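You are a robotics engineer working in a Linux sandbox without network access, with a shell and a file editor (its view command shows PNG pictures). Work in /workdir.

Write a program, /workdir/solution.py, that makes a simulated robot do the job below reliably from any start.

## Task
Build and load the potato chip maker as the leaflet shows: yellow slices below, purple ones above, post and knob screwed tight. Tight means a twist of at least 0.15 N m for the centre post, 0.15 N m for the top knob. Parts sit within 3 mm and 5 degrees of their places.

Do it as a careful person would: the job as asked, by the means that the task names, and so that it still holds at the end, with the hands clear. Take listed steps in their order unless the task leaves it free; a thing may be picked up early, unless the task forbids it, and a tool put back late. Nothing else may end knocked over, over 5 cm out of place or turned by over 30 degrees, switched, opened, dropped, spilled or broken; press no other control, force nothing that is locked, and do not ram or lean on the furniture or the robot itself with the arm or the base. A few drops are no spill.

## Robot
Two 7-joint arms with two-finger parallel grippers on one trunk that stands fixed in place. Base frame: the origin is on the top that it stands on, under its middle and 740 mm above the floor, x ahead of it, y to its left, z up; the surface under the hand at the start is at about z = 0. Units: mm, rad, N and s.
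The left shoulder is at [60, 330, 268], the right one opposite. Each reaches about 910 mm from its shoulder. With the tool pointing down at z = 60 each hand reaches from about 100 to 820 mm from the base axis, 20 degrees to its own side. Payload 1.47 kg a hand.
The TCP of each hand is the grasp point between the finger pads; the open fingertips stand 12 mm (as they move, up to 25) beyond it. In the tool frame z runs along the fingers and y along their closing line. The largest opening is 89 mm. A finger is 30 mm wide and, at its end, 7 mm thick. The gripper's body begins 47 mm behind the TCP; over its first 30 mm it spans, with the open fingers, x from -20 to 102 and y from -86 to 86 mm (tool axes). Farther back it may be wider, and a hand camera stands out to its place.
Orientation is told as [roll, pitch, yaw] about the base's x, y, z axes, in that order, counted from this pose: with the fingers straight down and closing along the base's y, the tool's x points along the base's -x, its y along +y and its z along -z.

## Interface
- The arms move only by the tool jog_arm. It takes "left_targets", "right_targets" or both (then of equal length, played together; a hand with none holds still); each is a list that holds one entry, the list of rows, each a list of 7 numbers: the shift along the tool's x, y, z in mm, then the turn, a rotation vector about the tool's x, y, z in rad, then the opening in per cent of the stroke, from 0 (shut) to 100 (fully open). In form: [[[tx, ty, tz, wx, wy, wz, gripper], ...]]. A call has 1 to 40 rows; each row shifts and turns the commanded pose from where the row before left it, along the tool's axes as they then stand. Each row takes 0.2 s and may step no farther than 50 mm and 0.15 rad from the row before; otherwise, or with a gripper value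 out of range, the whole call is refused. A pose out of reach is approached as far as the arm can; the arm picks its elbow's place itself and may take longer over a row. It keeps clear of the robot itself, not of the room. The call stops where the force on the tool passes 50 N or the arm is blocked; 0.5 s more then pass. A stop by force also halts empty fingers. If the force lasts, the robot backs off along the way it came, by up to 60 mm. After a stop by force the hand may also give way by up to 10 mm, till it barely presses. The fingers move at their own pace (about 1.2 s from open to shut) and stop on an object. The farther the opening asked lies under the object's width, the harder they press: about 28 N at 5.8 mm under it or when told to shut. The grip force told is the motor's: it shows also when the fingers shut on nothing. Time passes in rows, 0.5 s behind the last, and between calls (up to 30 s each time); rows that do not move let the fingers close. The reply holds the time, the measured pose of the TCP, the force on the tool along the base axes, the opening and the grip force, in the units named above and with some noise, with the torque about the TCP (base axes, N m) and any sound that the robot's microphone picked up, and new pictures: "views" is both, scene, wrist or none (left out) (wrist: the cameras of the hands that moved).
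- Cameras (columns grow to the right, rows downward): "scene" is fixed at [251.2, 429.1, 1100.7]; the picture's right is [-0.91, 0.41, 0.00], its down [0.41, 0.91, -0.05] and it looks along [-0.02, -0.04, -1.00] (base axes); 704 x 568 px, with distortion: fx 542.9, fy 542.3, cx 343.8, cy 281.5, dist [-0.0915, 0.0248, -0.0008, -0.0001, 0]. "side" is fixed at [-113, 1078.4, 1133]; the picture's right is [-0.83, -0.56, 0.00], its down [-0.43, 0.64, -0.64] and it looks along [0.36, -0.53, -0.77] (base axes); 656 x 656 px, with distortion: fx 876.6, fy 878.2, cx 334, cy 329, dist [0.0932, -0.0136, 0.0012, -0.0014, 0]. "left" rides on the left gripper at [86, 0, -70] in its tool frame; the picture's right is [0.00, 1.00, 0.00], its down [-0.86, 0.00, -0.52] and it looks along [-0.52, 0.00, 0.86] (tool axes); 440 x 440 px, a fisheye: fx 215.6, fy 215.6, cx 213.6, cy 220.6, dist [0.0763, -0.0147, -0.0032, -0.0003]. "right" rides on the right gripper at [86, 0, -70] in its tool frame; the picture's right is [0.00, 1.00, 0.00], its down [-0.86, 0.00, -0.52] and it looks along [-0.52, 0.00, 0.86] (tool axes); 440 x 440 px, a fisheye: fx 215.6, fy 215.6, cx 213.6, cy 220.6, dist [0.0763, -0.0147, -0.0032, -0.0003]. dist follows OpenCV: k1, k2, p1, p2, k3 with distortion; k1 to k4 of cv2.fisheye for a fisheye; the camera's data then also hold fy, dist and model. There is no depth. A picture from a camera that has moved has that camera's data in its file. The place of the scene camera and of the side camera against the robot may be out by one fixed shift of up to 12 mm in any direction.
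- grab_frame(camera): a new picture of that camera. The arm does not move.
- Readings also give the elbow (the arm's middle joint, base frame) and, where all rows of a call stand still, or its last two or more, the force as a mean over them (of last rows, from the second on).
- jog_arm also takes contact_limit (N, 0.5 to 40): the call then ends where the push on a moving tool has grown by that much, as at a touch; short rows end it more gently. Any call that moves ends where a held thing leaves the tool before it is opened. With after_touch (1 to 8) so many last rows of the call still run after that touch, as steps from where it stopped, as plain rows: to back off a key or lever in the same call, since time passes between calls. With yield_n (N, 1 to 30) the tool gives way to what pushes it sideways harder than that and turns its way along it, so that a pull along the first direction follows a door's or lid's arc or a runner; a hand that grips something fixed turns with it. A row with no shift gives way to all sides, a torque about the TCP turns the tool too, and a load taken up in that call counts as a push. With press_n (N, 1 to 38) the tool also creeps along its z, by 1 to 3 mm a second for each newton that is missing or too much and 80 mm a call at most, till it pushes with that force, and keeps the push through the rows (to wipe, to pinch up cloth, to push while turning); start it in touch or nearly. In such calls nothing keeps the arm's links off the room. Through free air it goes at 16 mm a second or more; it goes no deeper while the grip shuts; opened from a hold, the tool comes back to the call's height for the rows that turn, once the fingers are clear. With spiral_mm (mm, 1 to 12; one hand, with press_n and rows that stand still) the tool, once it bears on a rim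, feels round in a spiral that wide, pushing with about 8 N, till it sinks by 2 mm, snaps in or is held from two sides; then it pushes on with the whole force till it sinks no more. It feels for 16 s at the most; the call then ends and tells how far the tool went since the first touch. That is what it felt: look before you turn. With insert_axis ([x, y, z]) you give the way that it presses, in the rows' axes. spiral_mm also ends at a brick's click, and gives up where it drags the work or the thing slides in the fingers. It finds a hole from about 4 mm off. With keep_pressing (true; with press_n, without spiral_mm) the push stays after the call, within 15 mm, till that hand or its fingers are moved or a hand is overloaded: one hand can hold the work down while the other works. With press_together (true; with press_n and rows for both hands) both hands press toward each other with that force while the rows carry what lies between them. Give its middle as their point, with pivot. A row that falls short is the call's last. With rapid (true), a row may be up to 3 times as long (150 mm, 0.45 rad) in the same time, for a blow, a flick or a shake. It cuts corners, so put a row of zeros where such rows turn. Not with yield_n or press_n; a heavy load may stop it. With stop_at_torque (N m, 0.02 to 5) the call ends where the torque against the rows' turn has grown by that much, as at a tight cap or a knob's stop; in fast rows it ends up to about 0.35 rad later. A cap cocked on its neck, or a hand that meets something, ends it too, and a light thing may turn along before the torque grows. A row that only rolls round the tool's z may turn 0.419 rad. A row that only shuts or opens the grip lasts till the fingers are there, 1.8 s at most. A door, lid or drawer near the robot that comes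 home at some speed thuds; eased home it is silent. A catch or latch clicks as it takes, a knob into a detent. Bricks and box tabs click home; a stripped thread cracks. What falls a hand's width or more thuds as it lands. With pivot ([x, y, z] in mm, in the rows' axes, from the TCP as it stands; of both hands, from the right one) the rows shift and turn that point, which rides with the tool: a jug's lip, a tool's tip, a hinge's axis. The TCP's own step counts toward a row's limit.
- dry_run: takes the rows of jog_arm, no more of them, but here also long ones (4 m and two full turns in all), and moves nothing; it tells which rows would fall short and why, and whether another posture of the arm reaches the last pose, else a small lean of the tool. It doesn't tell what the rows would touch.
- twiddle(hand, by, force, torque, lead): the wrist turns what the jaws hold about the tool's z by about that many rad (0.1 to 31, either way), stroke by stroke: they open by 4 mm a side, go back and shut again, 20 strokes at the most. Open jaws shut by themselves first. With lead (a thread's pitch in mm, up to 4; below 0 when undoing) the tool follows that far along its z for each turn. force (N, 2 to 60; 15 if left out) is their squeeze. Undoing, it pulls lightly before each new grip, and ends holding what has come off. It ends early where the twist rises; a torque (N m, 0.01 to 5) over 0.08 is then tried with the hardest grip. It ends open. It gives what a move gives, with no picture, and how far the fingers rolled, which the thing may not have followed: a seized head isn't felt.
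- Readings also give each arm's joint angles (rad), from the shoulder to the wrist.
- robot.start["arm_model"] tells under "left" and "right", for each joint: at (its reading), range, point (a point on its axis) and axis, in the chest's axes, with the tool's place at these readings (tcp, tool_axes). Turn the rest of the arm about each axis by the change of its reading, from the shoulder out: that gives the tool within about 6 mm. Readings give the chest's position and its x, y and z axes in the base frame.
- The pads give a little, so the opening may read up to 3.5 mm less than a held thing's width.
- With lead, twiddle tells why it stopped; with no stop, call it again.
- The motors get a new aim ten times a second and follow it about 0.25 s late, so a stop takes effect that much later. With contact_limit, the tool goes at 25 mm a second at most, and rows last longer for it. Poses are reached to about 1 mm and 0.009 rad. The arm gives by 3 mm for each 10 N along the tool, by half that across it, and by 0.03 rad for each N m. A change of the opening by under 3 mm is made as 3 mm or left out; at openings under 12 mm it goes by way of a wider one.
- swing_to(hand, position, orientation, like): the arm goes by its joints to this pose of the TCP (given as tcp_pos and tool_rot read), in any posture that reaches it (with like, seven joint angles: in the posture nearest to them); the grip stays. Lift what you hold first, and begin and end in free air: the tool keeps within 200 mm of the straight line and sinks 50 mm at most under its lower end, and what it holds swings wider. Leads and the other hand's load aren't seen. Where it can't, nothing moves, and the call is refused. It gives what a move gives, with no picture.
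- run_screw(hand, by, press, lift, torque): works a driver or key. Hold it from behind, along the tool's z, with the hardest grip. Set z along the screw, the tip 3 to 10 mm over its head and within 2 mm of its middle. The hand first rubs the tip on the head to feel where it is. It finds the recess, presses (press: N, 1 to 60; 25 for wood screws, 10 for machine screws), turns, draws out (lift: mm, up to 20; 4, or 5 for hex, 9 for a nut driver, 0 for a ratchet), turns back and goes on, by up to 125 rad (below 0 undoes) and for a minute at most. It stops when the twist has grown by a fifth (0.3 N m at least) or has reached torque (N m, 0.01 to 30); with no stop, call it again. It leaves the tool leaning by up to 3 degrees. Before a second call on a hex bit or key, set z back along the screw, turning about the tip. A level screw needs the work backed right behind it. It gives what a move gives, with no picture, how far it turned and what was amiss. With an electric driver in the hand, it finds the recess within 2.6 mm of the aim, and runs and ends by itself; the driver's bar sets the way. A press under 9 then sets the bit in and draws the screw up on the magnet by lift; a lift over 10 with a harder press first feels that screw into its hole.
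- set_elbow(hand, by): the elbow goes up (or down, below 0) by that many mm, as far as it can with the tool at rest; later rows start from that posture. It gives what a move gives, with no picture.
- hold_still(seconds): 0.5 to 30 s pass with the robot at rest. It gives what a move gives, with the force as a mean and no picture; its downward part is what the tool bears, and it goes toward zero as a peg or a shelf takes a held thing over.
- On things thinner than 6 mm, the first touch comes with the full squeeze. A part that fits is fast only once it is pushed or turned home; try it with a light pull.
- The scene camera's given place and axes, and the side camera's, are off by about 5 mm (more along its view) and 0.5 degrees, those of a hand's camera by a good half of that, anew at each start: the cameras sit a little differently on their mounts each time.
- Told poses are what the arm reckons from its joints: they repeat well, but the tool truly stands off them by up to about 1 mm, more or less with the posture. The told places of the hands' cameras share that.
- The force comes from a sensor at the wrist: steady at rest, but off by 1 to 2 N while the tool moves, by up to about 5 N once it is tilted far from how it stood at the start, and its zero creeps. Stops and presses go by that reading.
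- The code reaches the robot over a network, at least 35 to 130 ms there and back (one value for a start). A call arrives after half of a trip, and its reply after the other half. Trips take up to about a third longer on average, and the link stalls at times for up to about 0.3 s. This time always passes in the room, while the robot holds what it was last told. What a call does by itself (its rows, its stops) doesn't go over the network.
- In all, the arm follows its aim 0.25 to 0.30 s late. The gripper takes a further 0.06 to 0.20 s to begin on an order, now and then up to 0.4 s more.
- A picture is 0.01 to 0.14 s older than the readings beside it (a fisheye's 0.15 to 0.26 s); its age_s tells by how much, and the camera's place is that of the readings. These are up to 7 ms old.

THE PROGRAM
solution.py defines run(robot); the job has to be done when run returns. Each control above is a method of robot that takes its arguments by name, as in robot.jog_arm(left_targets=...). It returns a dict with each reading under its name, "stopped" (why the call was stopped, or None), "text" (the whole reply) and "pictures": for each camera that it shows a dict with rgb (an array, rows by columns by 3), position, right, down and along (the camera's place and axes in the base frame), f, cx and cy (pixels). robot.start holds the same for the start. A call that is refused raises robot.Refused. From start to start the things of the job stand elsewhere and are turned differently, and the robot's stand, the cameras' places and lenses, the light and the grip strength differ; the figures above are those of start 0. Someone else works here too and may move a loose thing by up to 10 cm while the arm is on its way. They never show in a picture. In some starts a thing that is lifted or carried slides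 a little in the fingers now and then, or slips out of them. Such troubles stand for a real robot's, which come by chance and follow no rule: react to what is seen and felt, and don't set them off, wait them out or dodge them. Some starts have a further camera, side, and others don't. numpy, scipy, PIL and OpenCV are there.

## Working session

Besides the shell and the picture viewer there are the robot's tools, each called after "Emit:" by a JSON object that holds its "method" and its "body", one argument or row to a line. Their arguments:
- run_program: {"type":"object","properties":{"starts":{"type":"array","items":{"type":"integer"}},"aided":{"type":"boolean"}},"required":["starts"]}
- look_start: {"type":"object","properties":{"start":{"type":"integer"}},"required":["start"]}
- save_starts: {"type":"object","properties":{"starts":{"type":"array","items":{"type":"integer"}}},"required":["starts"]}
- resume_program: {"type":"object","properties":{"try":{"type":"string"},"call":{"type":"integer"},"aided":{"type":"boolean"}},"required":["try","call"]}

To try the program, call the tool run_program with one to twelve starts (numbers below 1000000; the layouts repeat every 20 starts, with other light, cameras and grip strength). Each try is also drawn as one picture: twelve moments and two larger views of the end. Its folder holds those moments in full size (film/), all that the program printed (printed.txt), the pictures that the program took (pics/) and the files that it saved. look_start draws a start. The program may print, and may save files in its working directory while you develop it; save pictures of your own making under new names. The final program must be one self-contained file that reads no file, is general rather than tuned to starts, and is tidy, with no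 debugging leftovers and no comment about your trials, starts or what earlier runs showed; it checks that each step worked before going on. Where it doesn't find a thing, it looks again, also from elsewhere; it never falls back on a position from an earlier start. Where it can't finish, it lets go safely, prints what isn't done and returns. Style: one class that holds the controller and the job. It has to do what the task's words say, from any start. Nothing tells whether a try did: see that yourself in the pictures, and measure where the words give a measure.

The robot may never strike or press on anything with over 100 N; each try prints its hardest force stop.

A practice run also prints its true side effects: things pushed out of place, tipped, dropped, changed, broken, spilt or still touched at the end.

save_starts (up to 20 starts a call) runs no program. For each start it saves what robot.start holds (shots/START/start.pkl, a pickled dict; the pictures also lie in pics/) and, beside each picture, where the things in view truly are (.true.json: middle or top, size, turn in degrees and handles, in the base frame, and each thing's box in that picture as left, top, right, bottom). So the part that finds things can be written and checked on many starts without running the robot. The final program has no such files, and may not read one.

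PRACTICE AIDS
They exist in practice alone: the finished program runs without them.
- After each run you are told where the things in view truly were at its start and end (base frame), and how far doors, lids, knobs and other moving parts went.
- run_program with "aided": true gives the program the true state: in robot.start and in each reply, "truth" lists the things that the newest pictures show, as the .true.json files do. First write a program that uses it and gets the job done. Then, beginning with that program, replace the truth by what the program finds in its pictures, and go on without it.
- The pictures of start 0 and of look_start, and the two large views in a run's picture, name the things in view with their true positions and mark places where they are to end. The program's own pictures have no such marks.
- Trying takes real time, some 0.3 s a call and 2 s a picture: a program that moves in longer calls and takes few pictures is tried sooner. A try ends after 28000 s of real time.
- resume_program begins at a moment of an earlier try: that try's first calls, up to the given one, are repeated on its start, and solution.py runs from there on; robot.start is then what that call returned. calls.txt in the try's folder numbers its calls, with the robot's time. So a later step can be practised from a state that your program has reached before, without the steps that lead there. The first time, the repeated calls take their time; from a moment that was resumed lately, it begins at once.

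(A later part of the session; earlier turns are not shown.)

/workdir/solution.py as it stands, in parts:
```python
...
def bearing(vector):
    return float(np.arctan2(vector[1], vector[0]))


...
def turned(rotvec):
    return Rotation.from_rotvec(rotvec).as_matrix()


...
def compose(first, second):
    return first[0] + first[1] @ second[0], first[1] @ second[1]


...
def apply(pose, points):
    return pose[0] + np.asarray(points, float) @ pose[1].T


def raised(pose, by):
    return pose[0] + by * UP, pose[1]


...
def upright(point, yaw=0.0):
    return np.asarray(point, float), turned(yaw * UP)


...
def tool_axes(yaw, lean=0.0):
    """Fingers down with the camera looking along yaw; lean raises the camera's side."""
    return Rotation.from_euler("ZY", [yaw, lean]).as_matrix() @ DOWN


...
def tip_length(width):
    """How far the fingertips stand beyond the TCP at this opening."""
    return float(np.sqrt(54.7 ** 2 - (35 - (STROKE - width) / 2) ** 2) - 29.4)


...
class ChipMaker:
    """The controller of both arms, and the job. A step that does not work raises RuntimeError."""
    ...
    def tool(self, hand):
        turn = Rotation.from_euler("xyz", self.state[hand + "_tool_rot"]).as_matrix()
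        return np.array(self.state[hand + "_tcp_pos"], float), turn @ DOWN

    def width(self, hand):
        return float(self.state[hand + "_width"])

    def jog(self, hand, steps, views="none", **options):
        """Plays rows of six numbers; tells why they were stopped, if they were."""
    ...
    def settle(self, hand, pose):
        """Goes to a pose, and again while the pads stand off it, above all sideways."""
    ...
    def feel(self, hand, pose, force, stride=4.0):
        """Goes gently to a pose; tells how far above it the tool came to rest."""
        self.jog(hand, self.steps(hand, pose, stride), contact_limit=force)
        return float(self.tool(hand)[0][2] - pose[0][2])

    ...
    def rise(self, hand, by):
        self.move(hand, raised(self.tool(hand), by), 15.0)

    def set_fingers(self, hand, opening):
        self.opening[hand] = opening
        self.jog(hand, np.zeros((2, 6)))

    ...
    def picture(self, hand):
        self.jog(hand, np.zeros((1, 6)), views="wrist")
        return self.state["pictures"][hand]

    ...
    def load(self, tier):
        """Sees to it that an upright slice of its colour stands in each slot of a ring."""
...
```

View /workdir/runs/032_start308/film.png

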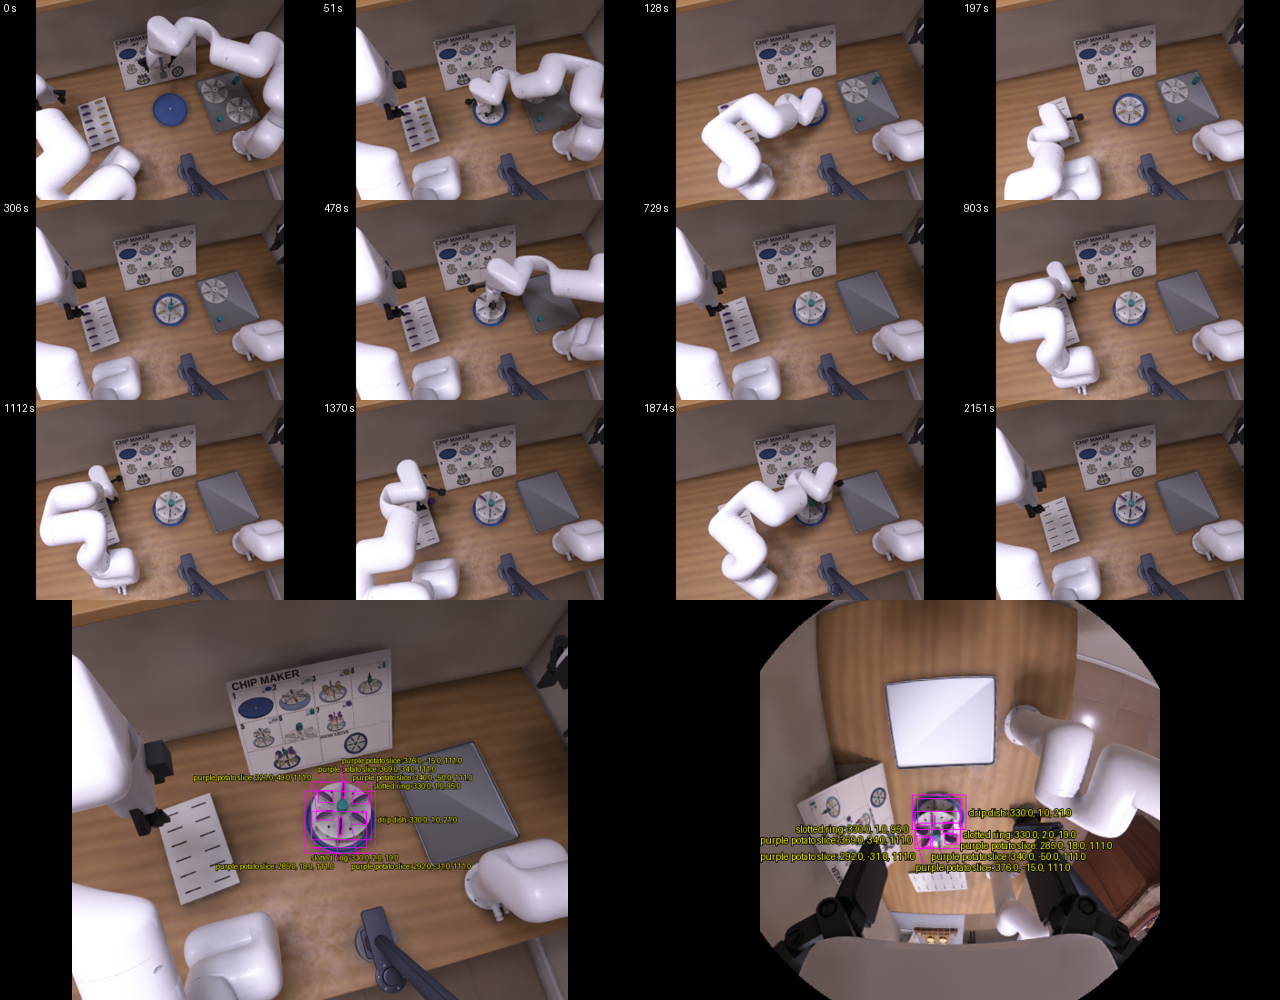

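```bash
cd /workdir/runs/032_start308; ls; ls film; ls pics | wc -l; ls pics | tail -5; cat printed.txt | head -30; sed -n 1,8p calls.txt | cut -c1-260; wc -l calls.txt; cat ../../dev/p4_dev.py; cat ../../dev/mk.sh
```

```text
calls.txt
film
film.png
pics
printed.txt
solution.py
00_0s.png
01_51s.png
02_128s.png
03_197s.png
04_306s.png
05_478s.png
06_729s.png
07_903s.png
08_1112s.png
09_1370s.png
10_1874s.png
11_2151s.png
394
950_left.png
953_left.json
953_left.png
997_left.json
997_left.png
Setback: the purple slice slipped out of the fingers.
Setback: the fingers missed the slice's rim.
Setback: the fingers missed the slice's rim.
Setback: the fingers missed the slice's rim.
Setback: the fingers missed the slice's rim.
Setback: the fingers missed the slice's rim.
Setback: the fingers missed the slice's rim.
Setback: the fingers missed the slice's rim.
Setback: the fingers missed the slice's rim.
Setback: the fingers missed the slice's rim.
Setback: the fingers missed the slice's rim.
Setback: the fingers missed the slice's rim.
Setback: the purple slice slipped out of the fingers.
Setback: stopped (left hand): the held thing left the tool; the commanded pose is now the measured one.
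Setback: the fingers missed the purple slice.
1 0.8 s jog_arm
2 1.8 s jog_arm
3 7.1 s swing_to
4 8.7 s swing_to
5 10.6 s swing_to
6 13.7 s swing_to
7 14.5 s jog_arm
8 17.1 s swing_to
1401 calls.txt


# ---- development wrapper (not part of the final program)
import pickle, time, traceback, json
class Spy:
    def __init__(s, robot):
        s.r = robot; s.start = robot.start; s.Refused = robot.Refused; s.n = 0; s.f = open('log.txt', 'w', buffering=1); s.t = 0; s.npic = 0; s.watch = None; s.tr = {}
    def __getattr__(s, name):
        def call(**k):
            s.n += 1
            try: d = getattr(s.r, name)(**k)
            except s.Refused as e:
                print(f'[{s.n}] REFUSED', name, e, file=s.f); raise
            s.t = d.get('time', s.t)
            extra = {a: b for a, b in d.items() if not a.startswith(('left', 'right', 'chest', 'stopped ', 'stops so', 'head')) and a not in ('text', 'pictures', 'time', 'truth', 'taken') and b}
            if extra: print(f'[{s.n} {s.t}]   {name}', str(extra).replace('''; the commanded pose now lies on the row's line, as far along as the tool got''', '')[:300], file=s.f)
            if d.get('pictures'):
                e = dict(d); e['pictures'] = {c: dict(p, rgb=cv2.imencode('.png', p['rgb'])[1]) for c, p in d['pictures'].items()}
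                pickle.dump(e, open(f'c{s.n:03d}.pkl', 'wb'))
                for t in d.get('truth') or []:
                    key = (t['name'], tuple(t['centre']), t.get('yaw'))
                    if False:
                        s.tr[key] = 1; print('      truth', t['name'], t['centre'], t.get('yaw'), t.get('tilt'), file=s.f)
            if s.watch: s.watch(s, name, k, d)
            return d
        return call
def run(robot):
    spy = Spy(robot); np.set_printoptions(suppress=True, precision=2, linewidth=250)
    def log(self, *w):
        if str(w[0]) in ('STEP','slice down'): pickle.dump({k: v for k, v in self.__dict__.items() if k not in ('robot', 'state') and not callable(v)}, open(f's{spy.n:03d}.pkl', 'wb'))
        print(f'[{spy.n} {spy.t}]', *[round(x, 2) if isinstance(x, float) else x for x in w], file=spy.f)
    ChipMaker.log = log
    job = ChipMaker(spy)
    if 'dev_hook' in globals(): dev_hook(job)
    try: job.run()
    except Exception: traceback.print_exc(file=spy.f); print('CRASH', traceback.format_exc()[-300:])
    print('cpu', round(time.process_time()), file=spy.f)
#!/bin/sh
cd /workdir/dev; cat p1_head.py p2_vis.py p3_job.py p4_dev.py $1 > ../solution.py; python3 -m py_compile ../solution.py
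```

```bash
cd /workdir/runs/032_start308; ls pics/*.png | sed 's/.*\///; s/_.*png//' | sort -n | awk '$1>440' | tr '\n' ' '; echo; cd ../032_start309;  ls pics/*.png | sed 's/.*\///; s/_.*png//' | sort -n | awk '$1>440' | tr '\n' ' '; cat pics/$(ls pics | grep json | tail -1)
```

```text
485 488 496 499 508 510 512 514 517 520 571 573 575 577 579 583 630 632 635 646 654 657 659 661 663 665 667 669 671 673 675 677 680 729 731 733 735 737 740 791 793 795 797 799 802 849 851 854 863 871 873 875 877 879 881 883 885 887 889 891 893 897 941 943 946 948 950 953 997 1000 1002 1004 1006 1009 1056 1059 1062 1073 1081 1083 1085 1087 1089 1091 1093 1095 1097 1099 1101 1103 1107 1155 1157 1159 1161 1163 1166 1215 1217 1219 1221 1223 1226 1275 1277 1280 1291 1293 1296 1300 1308 1317 1319 1321 1323 1325 1327 1329 1331 1333 1335 1337 1339 1342 1355 1358 1374 1381 1383 1385 1387 1389 1391 1393 1395 1397 1399 1401 1403 1411 1418 1420 1423 1426 1429 1431 1434 1445 1448 1463 1470 
482 485 493 496 504 513 523 533 543 553 561 563 566 569 571 574 577 626 628 631 634 636 638 642 656 658 661 665 676 686 688 690 692 694 696 699 747 749 752 756 758 760 763 780 783 799 814 822 829 {"position": [367.0, 187.1, 291.0], "right": [-0.4982, -0.8671, 0.0023], "down": [-0.7413, 0.4273, 0.5176], "along": [-0.4498, 0.2562, -0.8556], "f": 215.6, "cx": 213.6, "cy": 220.6, "fy": 215.6, "dist": [0.0763, -0.0147, -0.0032, -0.0003], "model": "fisheye", "age_s": 0.196}
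```

```bash
cd /workdir/runs; python3 - <<'E'
import cv2,numpy as np,glob
ims=[]
for d,ns in (('032_start308',(517,520,583,680,802,1226)),('032_start309',(574,577,642,699,763,780))):
    for n in ns:
        f=glob.glob(f'{d}/pics/{n}_*.png')[0]
        im=cv2.imread(f)[60:360,60:360]
        im=cv2.resize(im,(400,400),interpolation=cv2.INTER_CUBIC)
        cv2.putText(im,f'{d[-3:]} {n}',(5,20),0,0.6,(0,255,255),2)
        ims.append(im)
cv2.imwrite('/tmp/m1.png',np.vstack([np.hstack(ims[i:i+4]) for i in (0,4,8)]))
E
```

```text
(no output)
```

View /tmp/m1.png

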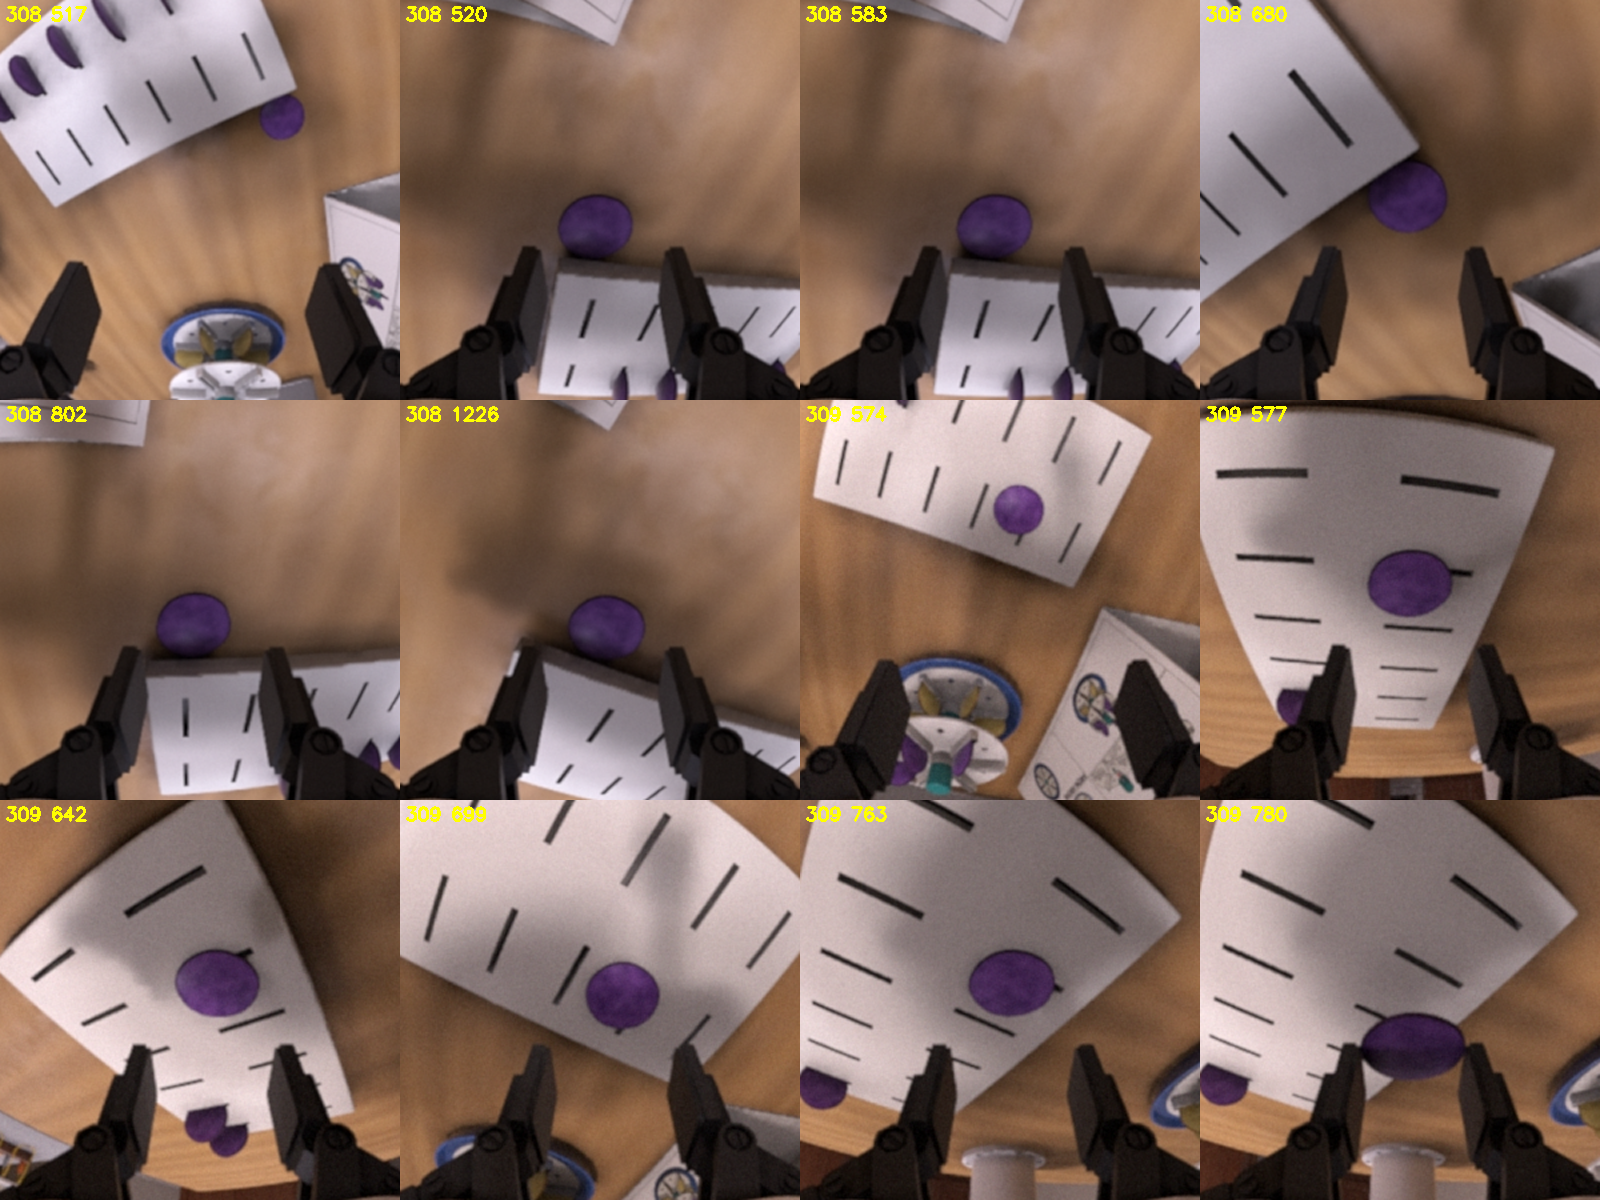

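```bash
cd /workdir/runs; sed -n 470,560p 032_start308/calls.txt | tr '\n' ';'; echo; echo; sed -n 530,600p 032_start309/calls.txt | tr '\n' ';'; echo; cat 032_start308/pics/520_left.json; ls ../dev; grep -n "pinch_rim" -A16 ../dev/p3_job.py | sed -n 1,60p
```

```text
470 779.9 s jog_arm;471 782.0 s jog_arm;472 782.8 s jog_arm;473 783.6 s jog_arm;474 784.4 s jog_arm;475 785.3 s jog_arm;476 788.3 s jog_arm;477 789.1 s jog_arm;478 790.4 s jog_arm;479 791.4 s jog_arm;480 792.4 s jog_arm;481 793.7 s jog_arm;482 794.9 s jog_arm;483 795.9 s jog_arm;484 797.0 s jog_arm;485 798.4 s jog_arm;486 799.7 s jog_arm;487 800.7 s jog_arm;488 801.7 s jog_arm;489 803.1 s jog_arm;490 804.4 s jog_arm;491 805.4 s jog_arm;492 806.4 s jog_arm;493 807.6 s jog_arm;494 808.9 s jog_arm;495 809.9 s jog_arm;496 810.9 s jog_arm;497 812.1 s jog_arm;498 813.4 s jog_arm;499 814.5 s jog_arm;500 815.5 s jog_arm;501 816.9 s jog_arm;502 818.4 s jog_arm;503 819.4 s jog_arm;504 820.4 s jog_arm;505 821.9 s jog_arm;506 823.1 s jog_arm;507 824.1 s jog_arm;508 825.1 s jog_arm;509 826.5 s jog_arm;510 828.0 s jog_arm;511 829.0 s jog_arm;512 830.0 s jog_arm;513 831.3 s jog_arm;514 832.7 s jog_arm;515 834.5 s jog_arm;516 836.9 s swing_to;517 837.8 s jog_arm;518 840.2 s swing_to;519 841.0 s jog_arm;520 843.9 s swing_to;521 844.8 s jog_arm;522 847.4 s swing_to;523 848.2 s jog_arm;524 850.8 s swing_to;525 851.6 s jog_arm;526 857.0 s swing_to;527 858.2 s jog_arm;528 859.0 s jog_arm;529 859.9 s jog_arm;530 860.7 s jog_arm;531 862.8 s jog_arm;532 863.6 s jog_arm;533 867.0 s jog_arm;534 867.9 s jog_arm;535 869.1 s jog_arm;536 870.1 s jog_arm;537 871.2 s jog_arm;538 872.4 s jog_arm;539 873.6 s jog_arm;540 874.6 s jog_arm;541 875.7 s jog_arm;542 876.9 s jog_arm;543 878.1 s jog_arm;544 879.2 s jog_arm;545 880.2 s jog_arm;546 881.4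 s jog_arm;547 882.6 s jog_arm;548 883.7 s jog_arm;549 884.7 s jog_arm;550 885.9 s jog_arm;551 887.2 s jog_arm;552 888.2 s jog_arm;553 889.2 s jog_arm;554 890.4 s jog_arm;555 891.7 s jog_arm;556 892.7 s jog_arm;557 893.7 s jog_arm;558 894.9 s jog_arm;559 896.2 s jog_arm;560 897.2 s jog_arm;

530 818.0 s jog_arm;531 819.4 s jog_arm;532 820.3 s jog_arm;533 821.3 s jog_arm;534 822.4 s jog_arm;535 823.6 s jog_arm;536 824.6 s jog_arm;537 825.5 s jog_arm;538 826.7 s jog_arm;539 827.9 s jog_arm;540 828.8 s jog_arm;541 829.8 s jog_arm;542 831.0 s jog_arm;543 832.4 s jog_arm;544 833.3 s jog_arm;545 834.3 s jog_arm;546 835.5 s jog_arm;547 836.6 s jog_arm;548 837.6 s jog_arm;549 838.6 s jog_arm;550 839.9 s jog_arm;551 841.1 s jog_arm;552 842.1 s jog_arm;553 843.0 s jog_arm;554 844.2 s jog_arm;555 845.6 s jog_arm;556 846.5 s jog_arm;557 847.5 s jog_arm;558 848.9 s jog_arm;559 850.2 s jog_arm;560 851.2 s jog_arm;561 852.2 s jog_arm;562 853.3 s jog_arm;563 854.7 s jog_arm;564 855.6 s jog_arm;565 856.6 s jog_arm;566 857.8 s jog_arm;567 859.1 s jog_arm;568 860.4 s jog_arm;569 861.9 s swing_to;570 862.6 s jog_arm;571 864.6 s swing_to;572 865.4 s jog_arm;573 867.5 s swing_to;574 868.8 s jog_arm;575 869.6 s jog_arm;576 871.0 s jog_arm;577 874.7 s swing_to;578 875.5 s jog_arm;579 878.1 s swing_to;580 878.8 s jog_arm;581 881.4 s swing_to;582 882.1 s jog_arm;583 887.2 s swing_to;584 888.3 s jog_arm;585 889.1 s jog_arm;586 889.9 s jog_arm;587 890.7 s jog_arm;588 891.4 s jog_arm;589 892.2 s jog_arm;590 894.1 s jog_arm;591 894.9 s jog_arm;592 895.7 s jog_arm;593 896.5 s jog_arm;594 897.2 s jog_arm;595 899.2 s jog_arm;596 900.6 s jog_arm;597 901.8 s jog_arm;598 903.4 s swing_to;599 904.2 s jog_arm;600 906.2 s swing_to;
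{"position": [521.4, 220.5, 143.6], "right": [-0.9297, -0.3537, 0.1023], "down": [-0.2556, 0.82, 0.5122], "along": [-0.2651, 0.45, -0.8528], "f": 215.6, "cx": 213.6, "cy": 220.6, "fy": 215.6, "dist": [0.0763, -0.0147, -0.0032, -0.0003], "model": "fisheye", "age_s": 0.245}_e.py
_h.py
_res.py
ba.pkl
ba.py
base.py
cam.py
drag.py
e1.py
e2.py
e3.py
e4.py
ed1.py
ed2.py
ed3.py
ed4.py
ev.sh
final.py
final_v1.py
fing.py
h_drop.py
h_pinch.py
inh.py
lat.py
lib.py
mk.sh
p1_head.py
p2_v1.bak
p2_v2.bak
p2_v4.bak
p2_vis.py
p3_job.py
p3_v1.bak
p3_v2.bak
p3_v3.bak
p3_v4.bak
p4_dev.py
res.py
sheet.py
sl.py
stray.py
strokes.py
sw.py
t1.py
t10.py
t11.py
t12.py
t13.py
t14.py
t2.py
t20.py
t21.py
t22.py
t23.py
t24.py
t25.py
t26.py
t27.py
t3.py
t4.py
t5.py
t6.py
t7.py
t8.py
t9.py
w1.py
x1.py
x2.py
x3.py
x4.py
582:            self.pinch_rim(hand)
583-        else:
584-            self.set_fingers(hand, 0.0)
585-        self.take_hold(hand, kind, thing, width)
586-        self.rise(hand, 45)
587-        self.inspect_hold(self.look(hand))
588-
589:    def pinch_rim(self, hand):
590-        """Closes on a slice's rim, a little more each time, since a firm squeeze there spoils it."""
591-        self.rise(hand, tip_length(2 * SLICE_R - 2) - tip_length(self.width(hand)))
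592-        for opening in 2 * SLICE_R - np.arange(1.8, 6, 0.5):
593-            forces = []
594-            for _ in range(3):
595-                self.set_fingers(hand, opening)
596-                forces.append(self.state[hand + "_gripper_force"])
597-            self.log("pinch", opening, self.width(hand), forces, self.state[hand + "_contact_force"])
598-            if np.mean(forces) > 1.4:
599-                return
600-            self.set_fingers(hand, 2 * SLICE_R + 3)
601-        raise RuntimeError("the fingers missed the slice's rim")
602-
603-    def hand_over(self):
604-        """Passes a thing that is held sideways to the other hand, which takes it by its top."""
605-        giver, kind, top = self.held.hand, self.held.kind, self.held.pose[1][:, 2]
```

```bash
cd /workdir/dev; cat h_pinch.py | head -60; cat > h_rim.py <<'E'


def run(robot):
    np.set_printoptions(suppress=True, precision=2, linewidth=250)
    job = ChipMaker(robot); hand = "left"; job.opening[hand] = 50.0
    def show(tag):
        s = job.state; t = job.tool(hand); w = job.width(hand)
        tips = [apply(t, [x, y * w / 2, tip_length(w)])[2] for y in (-1, 1) for x in (-15, 15)]
        print(tag, t[0], 'w', w, 'g', s[hand + '_gripper_force'], 'F', s[hand + '_contact_force'], 'M', s[hand + '_moment'], 'tips', np.array(tips), (s['stopped'] or '')[:30] if 'stopped' in s else '')
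    print(job.tool(hand)[1])
    show('start')
    job.picture(hand)
    for t in job.state.get('truth') or []:
        if 'purple' in t['name'] and t['centre'][2] < 25: print(t)
    job.feel(hand, raised(job.tool(hand), -13), 3, 1.0); show('felt')
    job.picture(hand); show('pic')
    job.rise(hand, tip_length(42) - tip_length(job.width(hand))); show('rose')
    for o in (42.2, 40.5):
        job.set_fingers(hand, o); job.set_fingers(hand, o); show(o)
        job.picture(hand)
        job.set_fingers(hand, 47)
E
cat final_v1.py h_rim.py > ../solution.py
```

```text
def dev_more(job):
    def exp(_):
        self=job; hand='left'
        self.rise(hand,50); self.survey_rack()
        cmds={9:(41.5,5),9.1:(40.5,5),9.2:(39.5,5),9.3:(38.5,5)}
        for k,(c,dep) in cmds.items():
            pose=compose(self.known['rack'],RACK_SLOTS[int(k)])
            tools=[compose(pose,(np.array([0,0,tip_length(44)-dep]),tool_axes(t))) for t in (np.pi/2,-np.pi/2)]
            i=self.easiest(tools,(hand,))[1]
            self.opening[hand]=52
            self.go(hand,raised(tools[i],45)); v=self.look(hand)
            seen=fit([v],slotted_outline(self.stock.get(k,'purple')),pose,[3,1,.3,0,0,.02],(8,5,3,2))
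            tool=compose(seen.pose,compose(invert(pose),tools[i]))
            self.settle(hand,raised(tool,25)); self.feel(hand,tool,3); self.settle(hand,tool)
            self.set_fingers(hand,c); o=[(self.width(hand),self.state[hand+'_gripper_force'])]
            for dz in (0,0,-6,6):
                self.jog(hand,[[0,0,dz,0,0,0]]); o.append((self.width(hand),self.state[hand+'_gripper_force']))
            self.log('EXP',k,pose[0],c,dep,o,self.state[hand+'_contact_force'])
            self.set_fingers(hand,52); self.rise(hand,45)
    job.plan=lambda:exp(0) or []
```

Emit:
{"method": "resume_program", "body": {
  "try": "032_start308",
  "call": 475,
  "aided": true
}}

```text
start 308: the program ran to its end; ended at 800 s after 12 calls; force stops 0; side effects: none; picture: runs/033_start308/film.png
truly, at the start (base frame, mm): drip dish middle [330.0, 0.0, 21.0], turned 86.0 degrees; slotted ring middle [234.0, -375.0, 13.0], turned -87.0 degrees; yellow potato slice middle [245.0, 340.0, 28.0], turned -82.0 degrees; yellow potato slice middle [288.0, 346.0, 28.0], turned -82.0 degrees; yellow potato slice middle [332.0, 352.0, 28.0], turned -82.0 degrees; yellow potato slice middle [376.0, 358.0, 28.0], turned -82.0 degrees; yellow potato slice middle [419.0, 364.0, 28.0], turned -82.0 degrees; yellow potato slice middle [463.0, 370.0, 28.0], turned -82.0 degrees; slotted ring middle [380.0, -278.0, 13.0], turned -87.0 degrees; purple potato slice middle [234.0, 419.0, 28.0], turned -82.0 degrees; purple potato slice middle [278.0, 425.0, 28.0], turned -82.0 degrees; purple potato slice middle [321.0, 431.0, 28.0], turned -82.0 degrees; purple potato slice middle [365.0, 437.0, 28.0], turned -82.0 degrees; purple potato slice middle [408.0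, 443.0, 28.0], turned -82.0 degrees; purple potato slice middle [452.0, 449.0, 28.0], turned -82.0 degrees; centre post middle [401.0, -407.0, 49.0], turned 93.0 degrees
truly, at the end (base frame, mm): drip dish middle [330.0, 1.0, 21.0], turned 87.0 degrees; slotted ring middle [330.0, 2.0, 19.0], turned -20.0 degrees; yellow potato slice middle [337.0, -46.0, 35.0], turned 100.0 degrees; yellow potato slice middle [375.0, -15.0, 35.0], turned -20.0 degrees; yellow potato slice middle [293.0, -30.0, 35.0], turned -140.0 degrees; yellow potato slice middle [367.0, 33.0, 35.0], turned 40.0 degrees; yellow potato slice middle [282.0, 19.0, 35.0], turned -20.0 degrees; yellow potato slice middle [321.0, 51.0, 35.0], turned -80.0 degrees; slotted ring middle [330.0, 1.0, 95.0], turned -20.0 degrees; purple potato slice middle [234.0, 419.0, 28.0], turned -82.0 degrees; purple potato slice middle [278.0, 425.0, 28.0], turned -82.0 degrees; purple potato slice middle [321.0, 431.0, 28.0], turned -82.0 degrees; purple potato slice middle [365.0, 437.0, 28.0], turned -82.0 degrees; purple potato slice middle [408.0, 443.0, 28.0], turned -82.0 degrees; purple potato slice middle [476.0, 306.0, 1.0], turned 152.0 degrees; centre post middle [330.0, 1.0, 72.0], turned 148.0 degrees
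[[ 0.35 -0.93 -0.1 ]
 [-0.94 -0.35 -0.04]
 [ 0.    0.1  -0.99]]
start [484.  297.8  36.3] w 50.0 g 0.0 F [0.0, -0.6, 0.5] M [0.09, -0.01, 0.0] tips [10.82 10.82 15.96 15.96] 
{'name': 'purple potato slice', 'centre': [478.0, 306.0, 1.0], 'size': [44.0, 3.0, 44.0], 'yaw': 152.0, 'tilt': 90, 'foot_top_z': [0.0, 3.0]}
felt [484.1 297.9  26.1] w 50.0 g 0.0 F [-0.1, -0.7, 0.5] M [0.08, -0.02, -0.01] tips [0.62 0.62 5.76 5.76] stopped in row 14 (left hand):
pic [484.1 298.   26.1] w 50.0 g 0.1 F [-0.2, -0.9, 0.7] M [0.11, -0.03, -0.01] tips [0.62 0.62 5.76 5.76] 
rose [483.9 298.   27.1] w 50.0 g 0.1 F [0.2, -0.8, 0.3] M [0.11, 0.02, 0.0] tips [1.62 1.62 6.76 6.76] 
42.2 [484.  298.   27.1] w 42.2 g 0.1 F [-0.2, -0.6, 0.3] M [0.08, -0.04, -0.01] tips [1.02 1.02 5.36 5.36] 
40.5 [484.  298.1  27. ] w 40.8 g 0.1 F [-0.2, -0.6, 0.4] M [0.08, -0.05, -0.01] tips [0.85 0.85 5.04 5.04]
```

```bash
cd /workdir; cp dev/final_v1.py solution.py; cd runs; python3 - <<'E'
import json,glob
for d,ns in (('032_start308',(520,583,680,740,802,897,953,1009,1107,1166,1226,1342)),('032_start309',(577,642,699,763))):
    for n in ns:
        j=json.load(open(glob.glob(f'{d}/pics/{n}_*.json')[0]))
        print(d[-3:],n,j['position'],'right',j['right'],'along z',j['along'][2])
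E
cd ../dev; cat stray.py | head -60; cat sw.py
```

```text
308 520 [521.4, 220.5, 143.6] right [-0.9297, -0.3537, 0.1023] along z -0.8528
308 583 [518.4, 219.9, 142.1] right [-0.9287, -0.355, 0.1069] along z -0.8504
308 680 [507.5, 371.7, 142.5] right [0.888, -0.4598, -0.0128] along z -0.8567
308 740 [530.1, 232.6, 143.1] right [-0.799, -0.5995, 0.0454] along z -0.8564
308 802 [492.9, 212.3, 144.1] right [-0.9789, -0.1737, 0.1081] along z -0.8511
308 897 [512.8, 222.3, 142.0] right [-0.8589, -0.5111, 0.0303] along z -0.8564
308 953 [509.3, 221.1, 143.4] right [-0.8782, -0.4758, 0.0491] along z -0.855
308 1009 [499.6, 216.6, 142.7] right [-0.9136, -0.4021, 0.0606] along z -0.8544
308 1107 [487.4, 367.1, 143.3] right [0.9001, -0.4354, -0.0174] along z -0.8559
308 1166 [506.2, 222.4, 144.1] right [-0.8675, -0.495, 0.0495] along z -0.8552
308 1226 [496.1, 216.2, 140.6] right [-0.8578, -0.5112, -0.0535] along z -0.8538
308 1342 [474.2, 378.6, 143.0] right [0.9627, -0.2707, 0.0] along z -0.856
309 577 [486.4, 460.0, 133.1] right [-0.061, -0.9979, 0.0201] along z -0.702
309 642 [456.5, 388.8, 133.6] right [-0.6574, -0.7488, -0.0846] along z -0.6998
309 699 [353.7, 533.1, 170.5] right [0.943, 0.3326, 0.0003] along z -0.8584
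309 763 [477.2, 496.7, 132.9] right [0.3851, -0.9229, 0.0009] along z -0.7012
from lib import *
import sys
for run,after,name in (('010_start115',380,'purple'),('010_start17',15,'ring'),('010_start42',36,'yellow'),('010_start42',316,'purple')):
    print(run,name); seen=set()
    for f in sorted(glob.glob(f'/workdir/runs/{run}/c*.pkl')):
        n=int(f[-7:-4])
        if n<after: continue
        d=pickle.load(open(f,'rb'))
        for t in d.get('truth') or []:
            if name in t['name'] and (t.get('tilt',0)>15 or name=='ring' and n<30):
                key=tuple(np.round(np.array(t['centre'])/5))
                if key not in seen: seen.add(key); print('  ',n,t)
import re
class Src:
    def __init__(s,f): s.f='/workdir/dev/'+f; s.t=open(s.f).read()
    def span(s,name):
        m=re.search(r'^    def %s\(.*?(?=\n    def |\n    # ---|\n\ndef run)'%name,s.t,re.S|re.M) or re.search(r'^def %s\(.*?(?=\n\n\S|\Z)'%name,s.t,re.S|re.M)
        return m.start(),m.end()
    def swap(s,name,new):
        a,b=s.span(name); s.t=s.t[:a]+(new.strip('\n')+'\n' if new else '')+(s.t[b:] if new else s.t[b:].lstrip('\n')); s.save()
    def after(s,name,new):
        a,b=s.span(name); s.t=s.t[:b]+('\n' if s.t[a]==' ' else '\n\n')+new.strip('\n')+'\n'+s.t[b:]; s.save()
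    def rep(s,a,b,n=1):
        assert s.t.count(a)==n,(a,s.t.count(a)); s.t=s.t.replace(a,b); s.save()
    def save(s): open(s.f,'w').write(s.t)
H,V,J=Src('p1_head.py'),Src('p2_vis.py'),Src('p3_job.py')
```

```bash
cd /workdir/dev; cat > h_rim.py <<'E'


def run(robot):
    np.set_printoptions(suppress=True, precision=2, linewidth=250)
    job = ChipMaker(robot); hand = "left"; job.opening[hand] = 50.0
    out = open('exp.txt', 'w')
    def show(tag):
        s = job.state; t = job.tool(hand); w = job.width(hand)
        tips = [apply(t, [0, y * w / 2, tip_length(w)])[2] for y in (-1, 1)]
        print('  ', tag, 'w', w, 'g', s[hand + '_gripper_force'], 'F', s[hand + '_contact_force'], 'tips', np.array(tips), file=out)
    def where():
        job.picture(hand)
        return [np.array(t['centre']) for t in job.state.get('truth') or [] if 'purple' in t['name'] and t['centre'][2] < 25][0]
    yaw = bearing(-job.tool(hand)[1][:, 0])
    for tilt, x, mode in [(0, 9, 'rise'), (0, 9, 'stay'), (0, 9, 'press'), (0, 3, 'rise'), (0, 3, 'stay'), (0, 3, 'press'), (0.025, 3, 'rise'), (0.025, 3, 'stay'), (0.025, 3, 'press'), (0.05, 3, 'rise'), (0.05, 3, 'stay'), (0.05, 3, 'press')]:
        c = where(); axes = tool_axes(yaw) @ turned([tilt, 0, 0])
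        print(tilt, x, mode, c, file=out)
        tool = compose((c, axes), upright([x, 0, -tip_length(44)]))
        job.settle(hand, raised(tool, 8))
        job.feel(hand, raised(tool, -5), 3, 1.0); show('felt')
        if mode == 'rise': job.rise(hand, tip_length(42) - tip_length(job.width(hand)))
        for o in (42.2, 40.2):
            job.opening[hand] = o
            job.jog(hand, np.zeros((4, 6)), **({'press_n': 1.5} if mode == 'press' else {})); show(o)
            job.set_fingers(hand, o); show(o)
            job.set_fingers(hand, 47)
        job.set_fingers(hand, 50); job.rise(hand, 10)
E
cat final_v1.py h_rim.py > ../solution.py
```

```text
(no output)
```

Emit:
{"method": "resume_program", "body": {
  "try": "032_start308",
  "call": 475,
  "aided": true
}}

```text
start 308: the program ran to its end; ended at 978 s after 149 calls; force stops 0; side effects: ch slice15 broken; picture: runs/034_start308/film.png
truly, at the start (base frame, mm): drip dish middle [330.0, 0.0, 21.0], turned 86.0 degrees; slotted ring middle [234.0, -375.0, 13.0], turned -87.0 degrees; yellow potato slice middle [245.0, 340.0, 28.0], turned -82.0 degrees; yellow potato slice middle [288.0, 346.0, 28.0], turned -82.0 degrees; yellow potato slice middle [332.0, 352.0, 28.0], turned -82.0 degrees; yellow potato slice middle [376.0, 358.0, 28.0], turned -82.0 degrees; yellow potato slice middle [419.0, 364.0, 28.0], turned -82.0 degrees; yellow potato slice middle [463.0, 370.0, 28.0], turned -82.0 degrees; slotted ring middle [380.0, -278.0, 13.0], turned -87.0 degrees; purple potato slice middle [234.0, 419.0, 28.0], turned -82.0 degrees; purple potato slice middle [278.0, 425.0, 28.0], turned -82.0 degrees; purple potato slice middle [321.0, 431.0, 28.0], turned -82.0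 degrees; purple potato slice middle [365.0, 437.0, 28.0], turned -82.0 degrees; purple potato slice middle [408.0, 443.0, 28.0], turned -82.0 degrees; purple potato slice middle [452.0, 449.0, 28.0], turned -82.0 degrees; centre post middle [401.0, -407.0, 49.0], turned 93.0 degrees
truly, at the end (base frame, mm): drip dish middle [330.0, 1.0, 21.0], turned 87.0 degrees; slotted ring middle [330.0, 2.0, 19.0], turned -20.0 degrees; yellow potato slice middle [293.0, -30.0, 35.0], turned -140.0 degrees; yellow potato slice middle [367.0, 33.0, 35.0], turned 40.0 degrees; yellow potato slice middle [282.0, 19.0, 35.0], turned -20.0 degrees; yellow potato slice middle [321.0, 51.0, 35.0], turned -80.0 degrees; slotted ring middle [330.0, 1.0, 95.0], turned -20.0 degrees; purple potato slice middle [234.0, 419.0, 28.0], turned -82.0 degrees; purple potato slice middle [278.0, 425.0, 28.0], turned -82.0 degrees; purple potato slice middle [321.0, 431.0, 28.0], turned -82.0 degrees; purple potato slice middle [365.0, 437.0, 28.0], turned -82.0 degrees; purple potato slice middle [408.0, 443.0, 28.0], turned -82.0 degrees; purple potato slice middle [474.0, 304.0, 1.0], turned 148.0 degrees; centre post middle [330.0, 1.0, 72.0], turned 148.0 degrees; top knob middle [330.0, 1.0, 118.0], turned 86.0 degrees; slice rack middle [349.0, 393.0, 9.0], turned -82.0 degrees
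```

```bash
cd /workdir; cp dev/final_v1.py solution.py; cat runs/034_start308/exp.txt
```

```text
0 9 rise [478. 306.   1.]
   felt w 50.0 g 0.1 F [-0.1, -0.6, 0.6] tips [0.27 0.27]
   42.2 w 42.8 g 1.8 F [-0.2, -0.4, 0.7] tips [0.39 0.48]
   42.2 w 42.5 g 1.7 F [-0.2, -0.5, 0.8] tips [0.36 0.44]
   40.2 w 40.5 g 1.0 F [0.3, -0.4, 1.3] tips [0.33 0.25]
   40.2 w 40.5 g 0.8 F [0.8, -0.4, 1.4] tips [0.33 0.25]
0 9 stay [477. 305.   1.]
   felt w 50.3 g 0.2 F [0.3, -0.5, 0.2] tips [0.27 0.17]
   42.2 w 42.8 g 0.0 F [-0.7, -0.5, 3.1] tips [0.15 0.32]
   42.2 w 42.8 g 0.0 F [-0.6, -0.4, 2.9] tips [0.15 0.32]
   40.2 w 40.8 g 1.0 F [0.3, -0.5, 3.6] tips [0.36 0.28]
   40.2 w 40.8 g 1.2 F [0.3, -0.2, 3.5] tips [0.36 0.28]
0 9 press [477. 305.   1.]
   felt w 50.0 g 0.0 F [-0.1, -0.5, 0.6] tips [0.22 0.32]
   42.2 w 42.2 g 0.0 F [-0.2, 0.2, 1.1] tips [0.32 0.41]
   42.2 w 42.2 g 0.1 F [-0.2, -0.2, 0.3] tips [0.12 0.21]
   40.2 w 40.5 g 1.0 F [-1.0, 0.2, 2.8] tips [0.19 0.19]
   40.2 w 40.5 g 0.9 F [-1.0, 0.0, 2.9] tips [0.19 0.19]
0 3 rise [477. 305.   1.]
   felt w 50.3 g 0.2 F [-0.1, -0.5, 0.4] tips [0.29 0.54]
   42.2 w 42.5 g 0.4 F [0.6, -0.5, 0.5] tips [0.19 0.41]
   42.2 w 42.5 g 0.3 F [0.6, -0.4, 0.3] tips [0.19 0.41]
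   40.2 w 40.8 g 1.3 F [0.8, -0.3, 0.7] tips [0.24 0.4 ]
   40.2 w 40.8 g 1.2 F [0.5, -0.4, 0.7] tips [0.24 0.4 ]
0 3 stay [477. 306.   1.]
   felt w 49.6 g 0.0 F [0.0, 0.0, 0.5] tips [0.24 0.19]
   42.2 w 42.8 g 0.6 F [0.4, -0.2, 2.5] tips [0.35 0.31]
   42.2 w 42.8 g 0.0 F [0.5, -0.2, 2.7] tips [0.35 0.31]
   40.2 w 40.8 g 1.1 F [-0.3, -0.2, 3.0] tips [0.34 0.3 ]
   40.2 w 40.8 g 0.9 F [-0.1, -0.1, 0.9] tips [0.3  0.34]
0 3 press [477. 305.   1.]
   felt w 50.3 g 0.0 F [0.2, -0.4, 0.3] tips [0.09 0.14]
   42.2 w 42.5 g 0.0 F [-0.4, -0.3, 2.6] tips [0.22 0.18]
   42.2 w 42.5 g 0.1 F [-0.2, -0.2, 2.7] tips [0.22 0.18]
   40.2 w 40.5 g 1.6 F [0.4, -0.4, 0.3] tips [0.21 0.17]
   40.2 w 40.5 g 1.5 F [0.0, -0.4, 0.5] tips [0.21 0.17]
0.025 3 rise [477. 305.   1.]
   felt w 50.3 g 0.0 F [0.5, -0.1, 0.2] tips [1.78 0.27]
   42.2 w 42.5 g 0.0 F [0.6, -0.3, -0.2] tips [1.49 0.13]
   42.2 w 42.5 g 0.0 F [0.3, -0.3, -0.1] tips [1.49 0.13]
   40.2 w 40.5 g 0.4 F [0.8, -0.7, 0.5] tips [1.45 0.15]
   40.2 w 40.5 g 0.1 F [0.5, -0.5, 0.6] tips [1.35 0.05]
0.025 3 stay [477. 305.   1.]
   felt w 50.3 g 0.2 F [0.3, -0.5, 0.6] tips [1.1  0.14]
   42.2 w 42.8 g 1.4 F [-1.3, -0.9, 2.9] tips [0.8  0.07]
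   42.2 w 42.8 g 1.5 F [-1.2, -1.1, 2.9] tips [0.8  0.07]
   40.2 w 41.1 g 2.0 F [-2.7, -1.2, 5.6] tips [0.84 0.26]
   40.2 w 41.1 g 2.2 F [-2.6, -1.0, 5.7] tips [0.84 0.26]
0.025 3 press [474. 304.   1.]
   felt w 50.0 g 0.1 F [0.4, -0.5, 0.5] tips [1.68 0.28]
   42.2 w 42.2 g 0.5 F [0.2, -0.6, 0.4] tips [1.37 0.18]
   42.2 w 42.2 g 0.4 F [0.0, -0.7, 0.2] tips [1.37 0.18]
   40.2 w 40.5 g 0.8 F [0.1, -0.3, 2.2] tips [1.32 0.27]
   40.2 w 40.1 g 0.9 F [0.6, 0.0, 2.2] tips [1.28 0.23]
0.05 3 rise [474. 304.   1.]
   felt w 50.0 g 0.1 F [0.2, -0.3, 0.1] tips [2.98 0.43]
   42.2 w 42.2 g 0.1 F [0.1, -0.2, -0.2] tips [2.77 0.62]
   42.2 w 42.2 g 0.1 F [0.3, -0.4, 0.0] tips [2.77 0.62]
   40.2 w 40.1 g 0.1 F [0.3, -0.3, 0.2] tips [2.6  0.56]
   40.2 w 40.1 g 0.0 F [0.2, -0.3, 0.1] tips [2.6  0.56]
0.05 3 stay [474. 304.   1.]
   felt w 50.0 g 0.0 F [0.4, -0.2, 0.1] tips [2.68 0.13]
   42.2 w 42.5 g 0.0 F [1.1, -1.4, 2.5] tips [2.62 0.63]
   42.2 w 42.5 g 0.1 F [0.7, -1.4, 2.5] tips [2.62 0.63]
   40.2 w 40.5 g 0.9 F [-0.8, -0.6, 2.1] tips [2.3  0.52]
   40.2 w 40.5 g 0.9 F [-1.0, -0.7, 2.1] tips [2.3  0.52]
0.05 3 press [474. 304.   1.]
   felt w 50.3 g 0.1 F [0.3, -0.5, 0.2] tips [3.13 0.37]
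   42.2 w 42.5 g 0.1 F [0.5, 0.0, 0.4] tips [2.8  0.47]
   42.2 w 42.5 g 0.0 F [0.3, 0.0, 0.5] tips [2.8  0.47]
   40.2 w 40.5 g 0.7 F [-0.3, -0.2, 2.4] tips [2.59 0.45]
   40.2 w 40.5 g 0.7 F [-0.3, -0.2, 2.3] tips [2.59 0.45]
```

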